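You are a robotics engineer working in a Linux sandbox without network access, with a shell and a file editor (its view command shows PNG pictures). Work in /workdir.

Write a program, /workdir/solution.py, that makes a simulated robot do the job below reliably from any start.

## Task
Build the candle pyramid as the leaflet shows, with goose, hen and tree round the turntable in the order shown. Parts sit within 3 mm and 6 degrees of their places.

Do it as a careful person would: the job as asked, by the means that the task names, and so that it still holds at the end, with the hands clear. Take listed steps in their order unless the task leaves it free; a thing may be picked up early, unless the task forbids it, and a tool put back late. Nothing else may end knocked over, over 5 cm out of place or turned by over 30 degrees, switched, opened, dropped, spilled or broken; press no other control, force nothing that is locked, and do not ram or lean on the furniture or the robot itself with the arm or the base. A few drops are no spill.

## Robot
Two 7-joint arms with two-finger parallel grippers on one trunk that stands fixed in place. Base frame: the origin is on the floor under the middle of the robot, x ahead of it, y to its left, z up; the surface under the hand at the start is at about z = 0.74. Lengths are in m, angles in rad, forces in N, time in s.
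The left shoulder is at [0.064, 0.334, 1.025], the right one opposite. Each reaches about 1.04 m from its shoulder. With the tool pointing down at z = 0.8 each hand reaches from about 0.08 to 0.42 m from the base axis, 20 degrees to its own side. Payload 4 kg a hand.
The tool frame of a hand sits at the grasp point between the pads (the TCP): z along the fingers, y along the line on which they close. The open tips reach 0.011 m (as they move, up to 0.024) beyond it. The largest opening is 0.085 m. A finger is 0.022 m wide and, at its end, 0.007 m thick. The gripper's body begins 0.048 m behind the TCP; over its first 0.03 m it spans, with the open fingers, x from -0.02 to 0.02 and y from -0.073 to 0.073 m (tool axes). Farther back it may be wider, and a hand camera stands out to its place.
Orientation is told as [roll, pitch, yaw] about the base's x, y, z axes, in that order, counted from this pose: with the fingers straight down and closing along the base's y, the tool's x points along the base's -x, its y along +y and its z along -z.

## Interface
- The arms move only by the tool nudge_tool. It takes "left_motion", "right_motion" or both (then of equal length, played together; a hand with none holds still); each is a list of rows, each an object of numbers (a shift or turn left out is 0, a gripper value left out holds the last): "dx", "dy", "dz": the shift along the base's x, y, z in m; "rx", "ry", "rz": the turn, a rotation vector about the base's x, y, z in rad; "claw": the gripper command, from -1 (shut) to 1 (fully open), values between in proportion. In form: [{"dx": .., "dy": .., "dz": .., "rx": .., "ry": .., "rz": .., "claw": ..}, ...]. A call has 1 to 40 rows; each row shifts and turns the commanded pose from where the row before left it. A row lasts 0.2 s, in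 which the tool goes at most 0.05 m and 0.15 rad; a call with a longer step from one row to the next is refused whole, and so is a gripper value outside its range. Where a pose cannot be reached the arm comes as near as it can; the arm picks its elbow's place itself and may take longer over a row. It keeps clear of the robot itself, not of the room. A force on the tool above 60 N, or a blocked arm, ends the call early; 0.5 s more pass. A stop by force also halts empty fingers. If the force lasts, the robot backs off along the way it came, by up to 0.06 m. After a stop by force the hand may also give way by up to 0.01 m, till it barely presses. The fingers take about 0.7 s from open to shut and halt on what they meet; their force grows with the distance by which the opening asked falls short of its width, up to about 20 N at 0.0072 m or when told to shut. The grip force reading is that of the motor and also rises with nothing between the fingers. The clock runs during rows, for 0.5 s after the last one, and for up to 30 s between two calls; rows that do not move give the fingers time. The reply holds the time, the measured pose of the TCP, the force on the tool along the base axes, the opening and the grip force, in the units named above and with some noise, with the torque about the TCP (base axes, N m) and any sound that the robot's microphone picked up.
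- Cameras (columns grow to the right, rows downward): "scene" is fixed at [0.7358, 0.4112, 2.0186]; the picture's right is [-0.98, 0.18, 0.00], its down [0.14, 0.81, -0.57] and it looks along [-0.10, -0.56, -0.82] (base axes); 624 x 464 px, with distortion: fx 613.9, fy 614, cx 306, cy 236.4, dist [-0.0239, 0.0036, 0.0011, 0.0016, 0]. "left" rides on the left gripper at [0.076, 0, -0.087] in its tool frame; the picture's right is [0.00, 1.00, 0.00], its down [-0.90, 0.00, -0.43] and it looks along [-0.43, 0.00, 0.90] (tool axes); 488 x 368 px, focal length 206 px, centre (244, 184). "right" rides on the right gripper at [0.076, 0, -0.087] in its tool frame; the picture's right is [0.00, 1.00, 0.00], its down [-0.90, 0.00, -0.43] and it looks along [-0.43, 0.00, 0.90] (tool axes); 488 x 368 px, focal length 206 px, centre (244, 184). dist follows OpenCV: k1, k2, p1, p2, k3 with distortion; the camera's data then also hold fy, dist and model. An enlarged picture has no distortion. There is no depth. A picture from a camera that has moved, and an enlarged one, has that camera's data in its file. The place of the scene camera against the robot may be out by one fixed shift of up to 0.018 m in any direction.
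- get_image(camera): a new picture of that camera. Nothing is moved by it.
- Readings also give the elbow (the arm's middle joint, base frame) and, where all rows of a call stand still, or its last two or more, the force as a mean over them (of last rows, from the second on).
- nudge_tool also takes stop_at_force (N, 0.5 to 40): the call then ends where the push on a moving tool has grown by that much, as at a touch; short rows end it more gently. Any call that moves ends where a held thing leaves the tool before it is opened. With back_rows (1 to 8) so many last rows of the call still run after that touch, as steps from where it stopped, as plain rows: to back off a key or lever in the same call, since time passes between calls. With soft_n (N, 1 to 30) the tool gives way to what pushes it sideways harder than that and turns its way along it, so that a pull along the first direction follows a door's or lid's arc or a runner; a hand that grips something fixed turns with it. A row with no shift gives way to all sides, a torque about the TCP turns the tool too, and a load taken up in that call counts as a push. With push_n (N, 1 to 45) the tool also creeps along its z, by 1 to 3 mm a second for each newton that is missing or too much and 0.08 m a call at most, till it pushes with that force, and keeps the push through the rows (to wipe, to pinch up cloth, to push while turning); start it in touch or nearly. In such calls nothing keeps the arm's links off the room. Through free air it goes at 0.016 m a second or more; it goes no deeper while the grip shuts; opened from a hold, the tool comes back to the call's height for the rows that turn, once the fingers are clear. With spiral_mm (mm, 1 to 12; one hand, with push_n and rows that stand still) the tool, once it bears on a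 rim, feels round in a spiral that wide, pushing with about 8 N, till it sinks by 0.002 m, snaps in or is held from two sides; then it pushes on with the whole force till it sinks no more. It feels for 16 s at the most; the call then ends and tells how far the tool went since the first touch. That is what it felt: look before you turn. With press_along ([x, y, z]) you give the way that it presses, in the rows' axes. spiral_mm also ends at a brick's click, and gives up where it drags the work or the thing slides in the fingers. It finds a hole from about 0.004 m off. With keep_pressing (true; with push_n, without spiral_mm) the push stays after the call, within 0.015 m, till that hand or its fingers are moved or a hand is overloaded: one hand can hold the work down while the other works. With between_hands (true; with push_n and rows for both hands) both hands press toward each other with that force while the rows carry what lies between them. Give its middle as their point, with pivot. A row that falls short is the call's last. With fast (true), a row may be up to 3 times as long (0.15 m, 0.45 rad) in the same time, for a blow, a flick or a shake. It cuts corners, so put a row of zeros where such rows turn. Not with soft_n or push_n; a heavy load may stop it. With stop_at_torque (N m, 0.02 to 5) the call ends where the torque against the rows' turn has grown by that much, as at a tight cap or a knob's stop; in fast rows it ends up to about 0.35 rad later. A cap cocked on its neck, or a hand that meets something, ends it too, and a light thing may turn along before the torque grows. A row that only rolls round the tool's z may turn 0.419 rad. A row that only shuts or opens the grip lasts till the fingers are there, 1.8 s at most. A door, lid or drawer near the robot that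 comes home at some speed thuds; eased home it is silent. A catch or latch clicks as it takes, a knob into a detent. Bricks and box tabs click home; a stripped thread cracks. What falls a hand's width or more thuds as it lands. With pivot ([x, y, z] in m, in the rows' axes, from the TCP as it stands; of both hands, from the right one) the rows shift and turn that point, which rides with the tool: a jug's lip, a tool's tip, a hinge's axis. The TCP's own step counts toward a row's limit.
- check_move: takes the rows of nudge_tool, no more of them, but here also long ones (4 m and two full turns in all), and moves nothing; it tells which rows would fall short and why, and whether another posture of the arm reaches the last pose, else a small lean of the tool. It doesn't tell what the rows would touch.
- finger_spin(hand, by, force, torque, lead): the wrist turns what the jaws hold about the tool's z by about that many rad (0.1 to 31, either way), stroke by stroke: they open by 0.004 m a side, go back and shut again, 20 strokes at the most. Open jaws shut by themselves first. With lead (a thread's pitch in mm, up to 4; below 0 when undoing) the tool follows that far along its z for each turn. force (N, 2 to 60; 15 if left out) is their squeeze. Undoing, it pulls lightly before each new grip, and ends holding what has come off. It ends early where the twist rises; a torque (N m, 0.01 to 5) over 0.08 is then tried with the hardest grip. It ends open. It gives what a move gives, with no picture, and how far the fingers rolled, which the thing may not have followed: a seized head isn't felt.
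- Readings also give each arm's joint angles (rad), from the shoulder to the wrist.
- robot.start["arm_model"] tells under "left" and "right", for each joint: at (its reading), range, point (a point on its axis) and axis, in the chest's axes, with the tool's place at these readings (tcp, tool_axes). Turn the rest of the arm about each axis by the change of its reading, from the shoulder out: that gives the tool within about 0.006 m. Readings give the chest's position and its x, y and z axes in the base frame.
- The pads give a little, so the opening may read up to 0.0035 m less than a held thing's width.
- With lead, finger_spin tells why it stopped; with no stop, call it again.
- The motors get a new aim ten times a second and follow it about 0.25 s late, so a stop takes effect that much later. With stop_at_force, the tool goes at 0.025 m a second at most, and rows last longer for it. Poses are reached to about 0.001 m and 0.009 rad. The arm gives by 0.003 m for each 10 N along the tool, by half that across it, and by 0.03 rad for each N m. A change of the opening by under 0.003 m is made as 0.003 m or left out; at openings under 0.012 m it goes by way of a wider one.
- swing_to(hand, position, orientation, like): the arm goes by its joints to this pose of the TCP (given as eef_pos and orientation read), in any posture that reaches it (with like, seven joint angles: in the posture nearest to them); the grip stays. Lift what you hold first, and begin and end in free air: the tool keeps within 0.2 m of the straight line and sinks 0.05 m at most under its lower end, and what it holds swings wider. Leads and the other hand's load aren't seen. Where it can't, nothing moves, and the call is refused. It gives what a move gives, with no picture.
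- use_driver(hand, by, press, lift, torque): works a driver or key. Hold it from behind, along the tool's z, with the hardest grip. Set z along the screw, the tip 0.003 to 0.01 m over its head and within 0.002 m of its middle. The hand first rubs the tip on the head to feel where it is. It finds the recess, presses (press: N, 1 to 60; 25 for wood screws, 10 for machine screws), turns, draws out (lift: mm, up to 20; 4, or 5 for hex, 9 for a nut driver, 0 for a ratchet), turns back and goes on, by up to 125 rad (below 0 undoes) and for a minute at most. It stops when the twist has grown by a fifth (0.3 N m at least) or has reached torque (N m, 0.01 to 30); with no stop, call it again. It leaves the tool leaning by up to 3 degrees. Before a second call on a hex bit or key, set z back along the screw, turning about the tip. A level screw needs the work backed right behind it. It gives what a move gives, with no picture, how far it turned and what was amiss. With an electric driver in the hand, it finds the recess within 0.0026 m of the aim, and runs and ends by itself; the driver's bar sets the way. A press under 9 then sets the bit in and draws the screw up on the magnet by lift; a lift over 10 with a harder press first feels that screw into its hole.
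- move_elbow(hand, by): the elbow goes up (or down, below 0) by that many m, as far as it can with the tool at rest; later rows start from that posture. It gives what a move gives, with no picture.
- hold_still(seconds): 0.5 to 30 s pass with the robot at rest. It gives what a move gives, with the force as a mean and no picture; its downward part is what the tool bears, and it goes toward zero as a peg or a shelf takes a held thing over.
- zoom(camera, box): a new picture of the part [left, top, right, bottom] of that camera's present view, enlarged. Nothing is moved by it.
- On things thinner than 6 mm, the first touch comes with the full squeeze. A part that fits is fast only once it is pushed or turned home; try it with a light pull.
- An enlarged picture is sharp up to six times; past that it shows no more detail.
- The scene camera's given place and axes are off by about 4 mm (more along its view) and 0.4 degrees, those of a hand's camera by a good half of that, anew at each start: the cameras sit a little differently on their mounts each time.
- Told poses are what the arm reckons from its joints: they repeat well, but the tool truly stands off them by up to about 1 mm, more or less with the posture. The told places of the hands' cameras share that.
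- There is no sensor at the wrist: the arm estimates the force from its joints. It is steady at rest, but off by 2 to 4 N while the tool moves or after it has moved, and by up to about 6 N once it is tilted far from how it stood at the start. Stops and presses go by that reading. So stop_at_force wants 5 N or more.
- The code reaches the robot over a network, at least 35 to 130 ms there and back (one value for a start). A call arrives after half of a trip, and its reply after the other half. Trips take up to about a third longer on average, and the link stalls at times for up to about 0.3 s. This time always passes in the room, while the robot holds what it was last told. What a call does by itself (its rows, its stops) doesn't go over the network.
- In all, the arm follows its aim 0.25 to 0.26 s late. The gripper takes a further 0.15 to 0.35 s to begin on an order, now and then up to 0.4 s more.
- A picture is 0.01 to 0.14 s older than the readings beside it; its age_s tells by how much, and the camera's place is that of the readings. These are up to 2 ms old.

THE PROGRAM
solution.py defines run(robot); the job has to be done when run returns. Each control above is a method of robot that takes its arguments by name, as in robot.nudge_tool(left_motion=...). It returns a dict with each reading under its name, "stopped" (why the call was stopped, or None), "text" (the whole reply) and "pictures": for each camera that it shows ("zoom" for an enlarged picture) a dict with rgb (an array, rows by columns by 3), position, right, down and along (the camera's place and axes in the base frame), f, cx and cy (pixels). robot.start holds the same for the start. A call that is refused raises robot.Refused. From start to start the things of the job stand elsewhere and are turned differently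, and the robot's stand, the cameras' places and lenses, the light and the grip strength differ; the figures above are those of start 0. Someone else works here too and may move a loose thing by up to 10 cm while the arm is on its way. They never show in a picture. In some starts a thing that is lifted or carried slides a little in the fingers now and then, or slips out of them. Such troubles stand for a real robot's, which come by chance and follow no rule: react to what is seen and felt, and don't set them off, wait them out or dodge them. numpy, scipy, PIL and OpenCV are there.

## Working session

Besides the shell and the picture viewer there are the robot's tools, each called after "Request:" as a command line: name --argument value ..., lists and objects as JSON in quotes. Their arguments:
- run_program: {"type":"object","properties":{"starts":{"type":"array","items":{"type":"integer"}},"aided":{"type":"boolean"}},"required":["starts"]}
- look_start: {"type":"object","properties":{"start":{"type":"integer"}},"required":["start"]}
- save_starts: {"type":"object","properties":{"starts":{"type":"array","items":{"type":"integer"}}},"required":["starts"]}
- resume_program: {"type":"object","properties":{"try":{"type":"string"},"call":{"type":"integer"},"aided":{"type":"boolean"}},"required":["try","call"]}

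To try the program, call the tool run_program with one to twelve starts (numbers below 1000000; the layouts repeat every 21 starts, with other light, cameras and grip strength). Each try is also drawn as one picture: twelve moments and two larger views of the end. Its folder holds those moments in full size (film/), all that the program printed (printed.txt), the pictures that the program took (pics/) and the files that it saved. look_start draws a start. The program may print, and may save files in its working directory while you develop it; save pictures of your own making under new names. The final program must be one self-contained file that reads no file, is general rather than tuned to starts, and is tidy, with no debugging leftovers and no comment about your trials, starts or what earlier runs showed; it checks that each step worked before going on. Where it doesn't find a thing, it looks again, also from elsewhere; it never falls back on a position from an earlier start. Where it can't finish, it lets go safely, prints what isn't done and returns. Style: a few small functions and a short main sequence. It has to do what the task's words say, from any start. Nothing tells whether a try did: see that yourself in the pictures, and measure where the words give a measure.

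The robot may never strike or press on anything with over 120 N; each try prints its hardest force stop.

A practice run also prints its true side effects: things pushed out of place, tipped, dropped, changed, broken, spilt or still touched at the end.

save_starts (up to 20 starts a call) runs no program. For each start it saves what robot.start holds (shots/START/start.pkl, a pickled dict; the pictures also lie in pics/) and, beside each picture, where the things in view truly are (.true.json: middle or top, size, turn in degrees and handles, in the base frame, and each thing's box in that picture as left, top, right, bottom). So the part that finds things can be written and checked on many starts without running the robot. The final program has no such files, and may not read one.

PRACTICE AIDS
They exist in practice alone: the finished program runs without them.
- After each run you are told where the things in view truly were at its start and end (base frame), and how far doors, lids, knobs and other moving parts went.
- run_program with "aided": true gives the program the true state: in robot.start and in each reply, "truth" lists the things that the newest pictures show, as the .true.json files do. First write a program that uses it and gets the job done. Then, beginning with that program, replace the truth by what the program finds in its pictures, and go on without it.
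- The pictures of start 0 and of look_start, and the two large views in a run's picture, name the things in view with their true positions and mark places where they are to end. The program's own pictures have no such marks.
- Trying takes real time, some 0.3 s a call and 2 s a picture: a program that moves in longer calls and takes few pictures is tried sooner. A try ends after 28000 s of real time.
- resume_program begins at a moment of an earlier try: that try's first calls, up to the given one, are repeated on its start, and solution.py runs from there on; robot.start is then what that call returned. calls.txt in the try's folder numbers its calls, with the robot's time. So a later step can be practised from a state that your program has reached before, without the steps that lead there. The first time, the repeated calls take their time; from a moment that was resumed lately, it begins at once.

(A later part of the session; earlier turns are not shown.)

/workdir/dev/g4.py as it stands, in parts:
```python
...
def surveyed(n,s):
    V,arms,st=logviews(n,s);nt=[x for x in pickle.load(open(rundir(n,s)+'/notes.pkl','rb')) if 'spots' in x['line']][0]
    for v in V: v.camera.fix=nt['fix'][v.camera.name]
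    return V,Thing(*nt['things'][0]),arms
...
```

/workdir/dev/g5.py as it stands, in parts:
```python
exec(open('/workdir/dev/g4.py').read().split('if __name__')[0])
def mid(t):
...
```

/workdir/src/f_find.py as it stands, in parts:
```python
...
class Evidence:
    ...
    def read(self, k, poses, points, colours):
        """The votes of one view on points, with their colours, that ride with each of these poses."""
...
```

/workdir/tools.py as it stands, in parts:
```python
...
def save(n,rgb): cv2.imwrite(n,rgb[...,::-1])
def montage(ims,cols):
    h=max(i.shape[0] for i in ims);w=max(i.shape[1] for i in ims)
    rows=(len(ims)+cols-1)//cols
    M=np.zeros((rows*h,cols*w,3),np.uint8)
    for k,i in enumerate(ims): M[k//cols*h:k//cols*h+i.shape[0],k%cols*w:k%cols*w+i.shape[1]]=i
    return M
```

```bash
cd /workdir; diff solution.py dev/s1.py && echo same; cat dev/g4.py; cat dev/logs.py; df -h /workdir | tail -1; du -sh runs
```

```text
same
exec(open('/workdir/dev/logs.py').read())
def surveyed(n,s):
    V,arms,st=logviews(n,s);nt=[x for x in pickle.load(open(rundir(n,s)+'/notes.pkl','rb')) if 'spots' in x['line']][0]
    for v in V: v.camera.fix=nt['fix'][v.camera.name]
    return V,Thing(*nt['things'][0]),arms
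if __name__=='__main__':
  ims=[]
  for s in(0,7,14):
    V,B,_=surveyed(11,s);Wd=[v for v in V if v.tag in('first','wide')];t0=time.time()
    L=find_leaflet(Wd,[B],.74,B.T[:3,3]);print(s,L.score,L.match,fmt(gap(np.eye(4),inv(B.T)@L.T)),time.time()-t0)
    for v in(Wd[0],Wd[3],Wd[4]): ims.append(cv2.resize(draw(v,[L,B]),(400,300)))
    ev=Evidence([Wd[3]],[B]);ims.append(cv2.resize(np.repeat((ev.votes[0][...,4:].astype(int)+128).astype(np.uint8),3,2),(400,300)))
  save('/workdir/tmp/m.png',montage(ims,4))
exec(open('/workdir/dev/lib.py').read())
def rundir(n,start=None):
    g=sorted(glob.glob('/workdir/runs/*' if n is None else f'/workdir/runs/{int(n):03d}_start{"*" if start is None else start}'));return g[-1]
def readlog(n,start=None): return pickle.load(open(rundir(n,start)+'/log.pkl','rb'))
def logviews(n,start=None):
    st,log=readlog(n,start);arms=[Arm(st,s) for s in('left','right')];cams={a.side:a.camera for a in arms};cams['scene']=Camera('scene',.012,.5*DEG);V=[]
    for i,(name,k,r,tag,dt) in enumerate(log):
        if 'left_eef_pos' in r:
            for a in arms: a.read(r)
        if name=='zoom' and 'pictures' in r:
            v=View(r['pictures']['zoom'],cams[k['camera']],body_of(arms));v.tag=tag;v.call=i+1;v.truth=r.get('truth');v.tools={a.side:(a.T,a.q,a.opening) for a in arms};V.append(v)
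    return V,arms,st
def draw(view,things,scale=1,others=(),label=None):
    im=cv2.resize(view.rgb,None,fx=scale,fy=scale,interpolation=cv2.INTER_CUBIC if scale>1 else cv2.INTER_AREA)
    for t in things:
        e=contour(t,view,list(things)+list(others),500)
        if not len(e): continue
        px,n,_=edge_normals(view,apply(t.T,e[:,:3]),e[:,3:]@t.T[:3,:3].T)
        off,st=find_edges(view,px,n,4)
        ok=((abs(off)<1)&(st>0)).any(1)
        for p,o in zip(px,ok): cv2.circle(im,tuple(np.round(((p+.5)*scale-.5)*16).astype(int)),11,(0,255,255) if o else (0,0,255),-1,cv2.LINE_AA,4)
    if label is not None: cv2.putText(im,str(label),(3,14),0,.5,(0,255,0),1)
    return im
def mk(shape,T):
    SHAPES['x']=shape;return Thing('x',T)
/dev/vda        252G  2.4G   79G   3% /
953M	runs
```

Request:
run_program --starts '[1,5,13]' --aided true

```text
start 1: the program ran to its end; ended at 92 s after 95 calls; force stops 0; side effects: none; picture: runs/012_start1/film.png
truly, at the start (base frame, m): pyramid base middle [0.651, 0.102, 0.764], turned -94.0 degrees; turned column middle [0.657, 0.39, 0.82], turned -108.0 degrees; pyramid candle middle [0.6, 0.408, 0.791], turned -108.0 degrees; turned column middle [0.64, 0.338, 0.82], turned -108.0 degrees; pyramid candle middle [0.583, 0.356, 0.791], turned -108.0 degrees; turned column middle [0.623, 0.285, 0.82], turned -108.0 degrees; pyramid candle middle [0.566, 0.304, 0.791], turned -108.0 degrees; pyramid turntable middle [0.778, 0.542, 0.82], turned 37.0 degrees; wooden goose middle [0.592, -0.117, 0.765], turned 108.0 degrees; wooden hen middle [0.877, -0.227, 0.759], turned -55.0 degrees; wooden apple tree middle [0.61, -0.32, 0.765], turned -13.0 degrees; pyramid yoke middle [0.948, 0.3, 0.76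], turned -154.0 degrees; vane hub middle [0.609, -0.203, 0.767], turned -122.0 degrees; pyramid vane middle [0.824, 0.111, 0.751], turned 59.0 degrees; pyramid vane middle [0.768, -0.158, 0.772], turned -5.0 degrees; pyramid vane middle [0.764, -0.212, 0.772], turned -5.0 degrees
truly, at the end (base frame, m): pyramid base middle [0.651, 0.102, 0.764], turned -94.0 degrees; turned column middle [0.657, 0.39, 0.82], turned -108.0 degrees; pyramid candle middle [0.6, 0.408, 0.791], turned -108.0 degrees; turned column middle [0.64, 0.338, 0.82], turned -108.0 degrees; pyramid candle middle [0.583, 0.356, 0.791], turned -108.0 degrees; turned column middle [0.623, 0.285, 0.82], turned -108.0 degrees; pyramid candle middle [0.566, 0.304, 0.791], turned -108.0 degrees; pyramid turntable middle [0.778, 0.542, 0.82], turned 37.0 degrees; wooden goose middle [0.592, -0.117, 0.765], turned 108.0 degrees; wooden hen middle [0.877, -0.227, 0.759], turned -55.0 degrees; wooden apple tree middle [0.61, -0.32, 0.765], turned -13.0 degrees; pyramid yoke middle [0.948, 0.3, 0.76], turned -154.0 degrees; vane hub middle [0.609, -0.203, 0.767], turned -122.0 degrees; pyramid vane middle [0.824, 0.111, 0.751], turned 59.0 degrees; pyramid vane middle [0.768, -0.158, 0.772], turned -5.0 degrees; pyramid vane middle [0.764, -0.212, 0.772], turned -5.0 degrees

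start 5: the program ran to its end; ended at 93 s after 83 calls; force stops 0; side effects: none; picture: runs/012_start5/film.png
truly, at the start (base frame, m): pyramid base middle [0.651, -0.412, 0.764], turned -138.0 degrees; turned column middle [0.822, -0.167, 0.82], turned -130.0 degrees; pyramid candle middle [0.777, -0.128, 0.791], turned -130.0 degrees; turned column middle [0.787, -0.209, 0.82], turned -130.0 degrees; pyramid candle middle [0.741, -0.17, 0.791], turned -130.0 degrees; turned column middle [0.751, -0.251, 0.82], turned -130.0 degrees; pyramid candle middle [0.705, -0.212, 0.791], turned -130.0 degrees; pyramid turntable middle [0.941, -0.016, 0.822], turned 34.0 degrees; wooden goose middle [0.323, -0.55, 0.765], turned 127.0 degrees; wooden hen middle [0.497, -0.495, 0.759], turned 106.0 degrees; wooden apple tree middle [0.535, -0.301, 0.765], turned 58.0 degrees; pyramid yoke middle [0.972, -0.267, 0.748], turned 94.0 degrees; vane hub middle [0.282, -0.62, 0.767], turned -41.0 degrees; pyramid vane middle [0.748, -0.574, 0.751], turned 4.0 degrees; pyramid vane middle [0.418, -0.568, 0.751], turned -172.0 degrees; pyramid vane middle [0.582, -0.728, 0.753], turned 139.0 degrees
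truly, at the end (base frame, m): pyramid base middle [0.651, -0.412, 0.764], turned -138.0 degrees; turned column middle [0.822, -0.167, 0.82], turned -130.0 degrees; pyramid candle middle [0.777, -0.128, 0.791], turned -130.0 degrees; turned column middle [0.787, -0.209, 0.82], turned -130.0 degrees; pyramid candle middle [0.741, -0.17, 0.791], turned -130.0 degrees; turned column middle [0.751, -0.251, 0.82], turned -130.0 degrees; pyramid candle middle [0.705, -0.212, 0.791], turned -130.0 degrees; pyramid turntable middle [0.941, -0.016, 0.822], turned 34.0 degrees; wooden goose middle [0.323, -0.55, 0.765], turned 127.0 degrees; wooden hen middle [0.497, -0.495, 0.759], turned 106.0 degrees; wooden apple tree middle [0.535, -0.301, 0.765], turned 58.0 degrees; pyramid yoke middle [0.972, -0.267, 0.748], turned 94.0 degrees; vane hub middle [0.282, -0.62, 0.767], turned -41.0 degrees; pyramid vane middle [0.748, -0.574, 0.751], turned 4.0 degrees; pyramid vane middle [0.418, -0.568, 0.751], turned -172.0 degrees; pyramid vane middle [0.582, -0.728, 0.753], turned 139.0 degrees

start 13: the program ran to its end; ended at 92 s after 86 calls; force stops 0; side effects: none; picture: runs/012_start13/film.png
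truly, at the start (base frame, m): pyramid base middle [0.767, 0.002, 0.764], turned -91.0 degrees; turned column middle [0.654, 0.284, 0.82], turned -103.0 degrees; pyramid candle middle [0.595, 0.297, 0.791], turned -103.0 degrees; turned column middle [0.642, 0.231, 0.82], turned -103.0 degrees; pyramid candle middle [0.583, 0.244, 0.791], turned -103.0 degrees; turned column middle [0.63, 0.177, 0.82], turned -103.0 degrees; pyramid candle middle [0.571, 0.19, 0.791], turned -103.0 degrees; pyramid turntable middle [0.64, 0.537, 0.819], turned -112.0 degrees; wooden goose middle [0.589, -0.116, 0.765], turned -173.0 degrees; wooden hen middle [0.596, 0.075, 0.759], turned 157.0 degrees; wooden apple tree middle [0.545, -0.432, 0.765], turned 87.0 degrees; pyramid yoke middle [0.935, 0.29, 0.752], turned -125.0 degrees; vane hub middle [0.704, -0.542, 0.767], turned 98.0 degrees; pyramid vane middle [0.73, -0.172, 0.772], turned 2.0 degrees; pyramid vane middle [0.561, -0.355, 0.751], turned -167.0 degrees; pyramid vane middle [0.736, -0.282, 0.772], turned 2.0 degrees
truly, at the end (base frame, m): pyramid base middle [0.767, 0.002, 0.764], turned -91.0 degrees; turned column middle [0.654, 0.284, 0.82], turned -103.0 degrees; pyramid candle middle [0.595, 0.297, 0.791], turned -103.0 degrees; turned column middle [0.642, 0.231, 0.82], turned -103.0 degrees; pyramid candle middle [0.583, 0.244, 0.791], turned -103.0 degrees; turned column middle [0.63, 0.177, 0.82], turned -103.0 degrees; pyramid candle middle [0.571, 0.19, 0.791], turned -103.0 degrees; pyramid turntable middle [0.64, 0.537, 0.819], turned -112.0 degrees; wooden goose middle [0.589, -0.116, 0.765], turned -173.0 degrees; wooden hen middle [0.596, 0.075, 0.759], turned 157.0 degrees; wooden apple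 tree middle [0.545, -0.432, 0.765], turned 87.0 degrees; pyramid yoke middle [0.935, 0.29, 0.752], turned -125.0 degrees; vane hub middle [0.704, -0.542, 0.767], turned 98.0 degrees; pyramid vane middle [0.73, -0.172, 0.772], turned 2.0 degrees; pyramid vane middle [0.561, -0.355, 0.751], turned -167.0 degrees; pyramid vane middle [0.736, -0.282, 0.772], turned 2.0 degrees
```

```bash
cd /workdir; for s in 1 5 13; do cat runs/012_start$s/notes.txt; cat runs/012_start$s/printed.txt | tail -5; done; export OPENBLAS_NUM_THREADS=1; (python3 dev/g5.py "[(12,1),(12,5)]" & python3 dev/g5.py "[(12,13),(11,0)]"; wait)
```

```text
6 t=7 c=2 base base(0.68) 1.18 [0.6518 0.0848 0.74  ]
22 t=30 c=4 base base(0.70) 1.372 [0.6507 0.1014 0.7396]
22 t=30 c=5 calib base(0.74) v4,6,8,10 [0.9 -0.4 2.1 | 0.0 0.0 0.0] [-1.1 -0.1 -1.2 | 0.0 0.1 -0.1] [-10.2 -11.6 -7.1 | 0.0 0.1 -0.1]
23 t=30 c=6 leaflet leaflet(0.87)
23 t=30 c=6 spots [[ 0.73 -0.22] [0.66 0.41] [ 0.68 -0.45] [0.89 0.23] [ 0.45 -0.32] [0.73 0.55] [0.59 0.28] [0.8  0.07]]
95 t=92 c=8 end
5 t=5 c=2 base base(0.65) 0.8673 [ 0.648  -0.4072  0.7398]
23 t=38 c=5 base base(0.65) 1.289 [ 0.6533 -0.4127  0.7402]
23 t=38 c=6 calib base(0.80) v4,6,8,10 [0.7 0.8 -0.2 | -0.0 -0.0 0.0] [-1.2 2.4 -0.5 | -0.1 -0.1 -0.1] [-6.7 -4.5 -3.6 | 0.0 0.1 -0.2]
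24 t=38 c=7 leaflet leaflet(0.91)
24 t=38 c=7 spots [[ 0.42 -0.7 ] [ 0.81 -0.18] [ 0.6  -0.63] [ 0.96 -0.1 ] [ 0.36 -0.86] [ 0.29 -0.62] [ 0.96 -0.26] [ 0.53 -0.3 ]]
83 t=92 c=10 end
5 t=6 c=2 base base(0.58) 0.9627 [ 0.7636 -0.006   0.7401]
23 t=33 c=5 base base(0.57) 1.221 [0.7702 0.0026 0.7394]
23 t=33 c=5 calib base(0.75) v4,6,8,10 [1.3 0.5 -3.4 | -0.1 0.1 0.1] [-1.9 0.8 -2.2 | -0.1 -0.1 -0.0] [-7.5 7.2 -1.2 | 0.1 0.0 -0.0]
24 t=33 c=7 leaflet leaflet(0.80)
24 t=33 c=7 spots [[ 0.73 -0.32] [0.67 0.29] [ 0.77 -0.55] [0.64 0.51] [0.87 0.29] [ 0.7  -0.17] [ 0.56 -0.47] [ 0.96 -0.59]]
86 t=92 c=9 end
13 75 s stan 0.69+0.75 e- | rack 0.53+0.72 e- | cand 0.16+0.87 e1 | cand 0.00+0.87 e0 | cand 0.04+0.86 e1 | colu 0.17+0.77 e1 | colu 0.32+0.74 e0 | colu 0.41+0.78 e1 | vane 0.35+0.87 e108 | vane 0.33+0.90 e53 | vane 0.35+0.90 e1 | vane 0.40+0.89 e1 | turn 0.21+0.23 e65 | bloc 0.19+0.24 e- | yoke 0.70+0.97 e2 | trip 0.63+0.76 e- | hub 0.22+0.15 e208 | vane 0.79+0.87 e156 | vane 0.73+0.85 e1 | tree 0.51+0.92 e0 | hen 0.42+0.82 e3 | goos 0.22+0.24 e631
0 55 s stan 0.68+0.71 e- | rack 0.66+0.70 e- | cand 0.02+0.81 e0 | cand -0.01+0.74 e0 | cand 0.05+0.77 e0 | colu 0.22+0.70 e1 | colu 0.32+0.72 e1 | colu 0.38+0.73 e1 | turn 0.32+0.59 e10 | bloc 0.21+0.13 e- | yoke 0.64+0.86 e33 | trip 0.60+0.77 e- | hub 0.62+0.90 e2 | vane 0.82+0.86 e1 | vane 0.78+0.88 e143 | vane 0.76+0.79 e191 | vane 0.76+0.77 e1 | vane 0.36+0.38 e310 | vane 0.32+0.37 e611 | tree 0.54+0.86 e0 | hen 0.48+0.59 e6 | goos 0.39+0.56 e1
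1 85 s stan 0.63+0.77 e- | rack 0.56+0.71 e- | colu 0.38+0.77 e2 | colu 0.36+0.74 e2 | colu 0.20+0.76 e3 | cand 0.16+0.82 e2 | cand 0.02+0.74 e2 | cand 0.10+0.84 e1 | vane 0.42+0.91 e111 | vane 0.41+0.89 e55 | vane 0.37+0.89 e1 | vane 0.42+0.88 e1 | turn 0.08+0.24 e75 | bloc 0.28+0.07 e- | yoke 0.51+0.87 e2 | trip 0.57+0.78 e- | hub 0.58+0.94 e1 | vane 0.70+0.94 e218 | vane 0.15+0.28 e393 | tree 0.59+0.89 e1 | hen 0.39+0.75 e2 | goos 0.53+0.80 e3
5 70 s stan 0.68+0.76 e- | rack 0.73+0.74 e- | colu 0.32+0.73 e2 | colu 0.30+0.72 e1 | colu 0.33+0.75 e1 | cand 0.09+0.80 e1 | cand -0.00+0.81 e1 | cand 0.07+0.81 e1 | vane 0.43+0.90 e102 | turn 0.13+0.21 e75 | bloc 0.23+0.23 e- | yoke 0.62+0.94 e1 | trip 0.08+0.16 e- | hub 0.26+0.24 e821 | vane 0.79+0.84 e1 | vane 0.67+0.88 e1 | vane 0.60+0.85 e224 | vane 0.47+0.89 e209 | vane 0.24+0.78 e9 | tree 0.57+0.91 e1 | hen 0.46+0.80 e2 | goos 0.31+0.26 e782
```

View /workdir/tmp/o13.png

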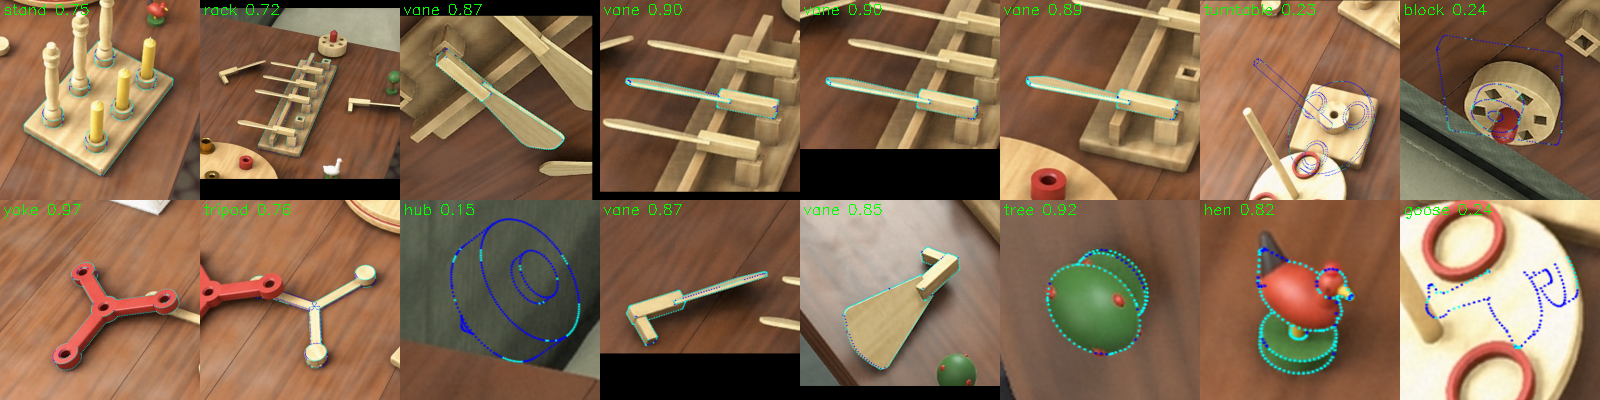

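```bash
cd /workdir; cat > dev/g7.py <<'E'
exec(open('/workdir/dev/g4.py').read().split('if __name__')[0])
n,s=int(sys.argv[1]),int(sys.argv[2]);V,B,_=surveyed(n,s)
print(len(V),[(v.tag,v.camera.name[0],v.rgb.shape[:2],round(v.f)) for v in V][::6])
ims=[]
for k,v in enumerate(V):
    if v.tag in sys.argv[3].split(','):
        im=cv2.resize(v.rgb,(240,180),interpolation=cv2.INTER_AREA);cv2.putText(im,f'{k}{v.camera.name[0]}',(3,14),0,.5,(0,255,0),1);ims.append(im)
save('/workdir/tmp/m.png',montage(ims,8))
E
python3 dev/g7.py 12 13 tile,wide
```

```text
55 [('first', 's', (458, 624), 408), ('base', 'l', (368, 488), 436), ('wide', 's', (458, 624), 408), ('tile', 's', (458, 624), 1698), ('tile', 'l', (368, 488), 455), ('tile', 'l', (368, 488), 424), ('tile', 'r', (368, 488), 455), ('tile', 'r', (368, 488), 434), ('tile', 'r', (368, 488), 479), ('tile', 'r', (368, 488), 446)]
```

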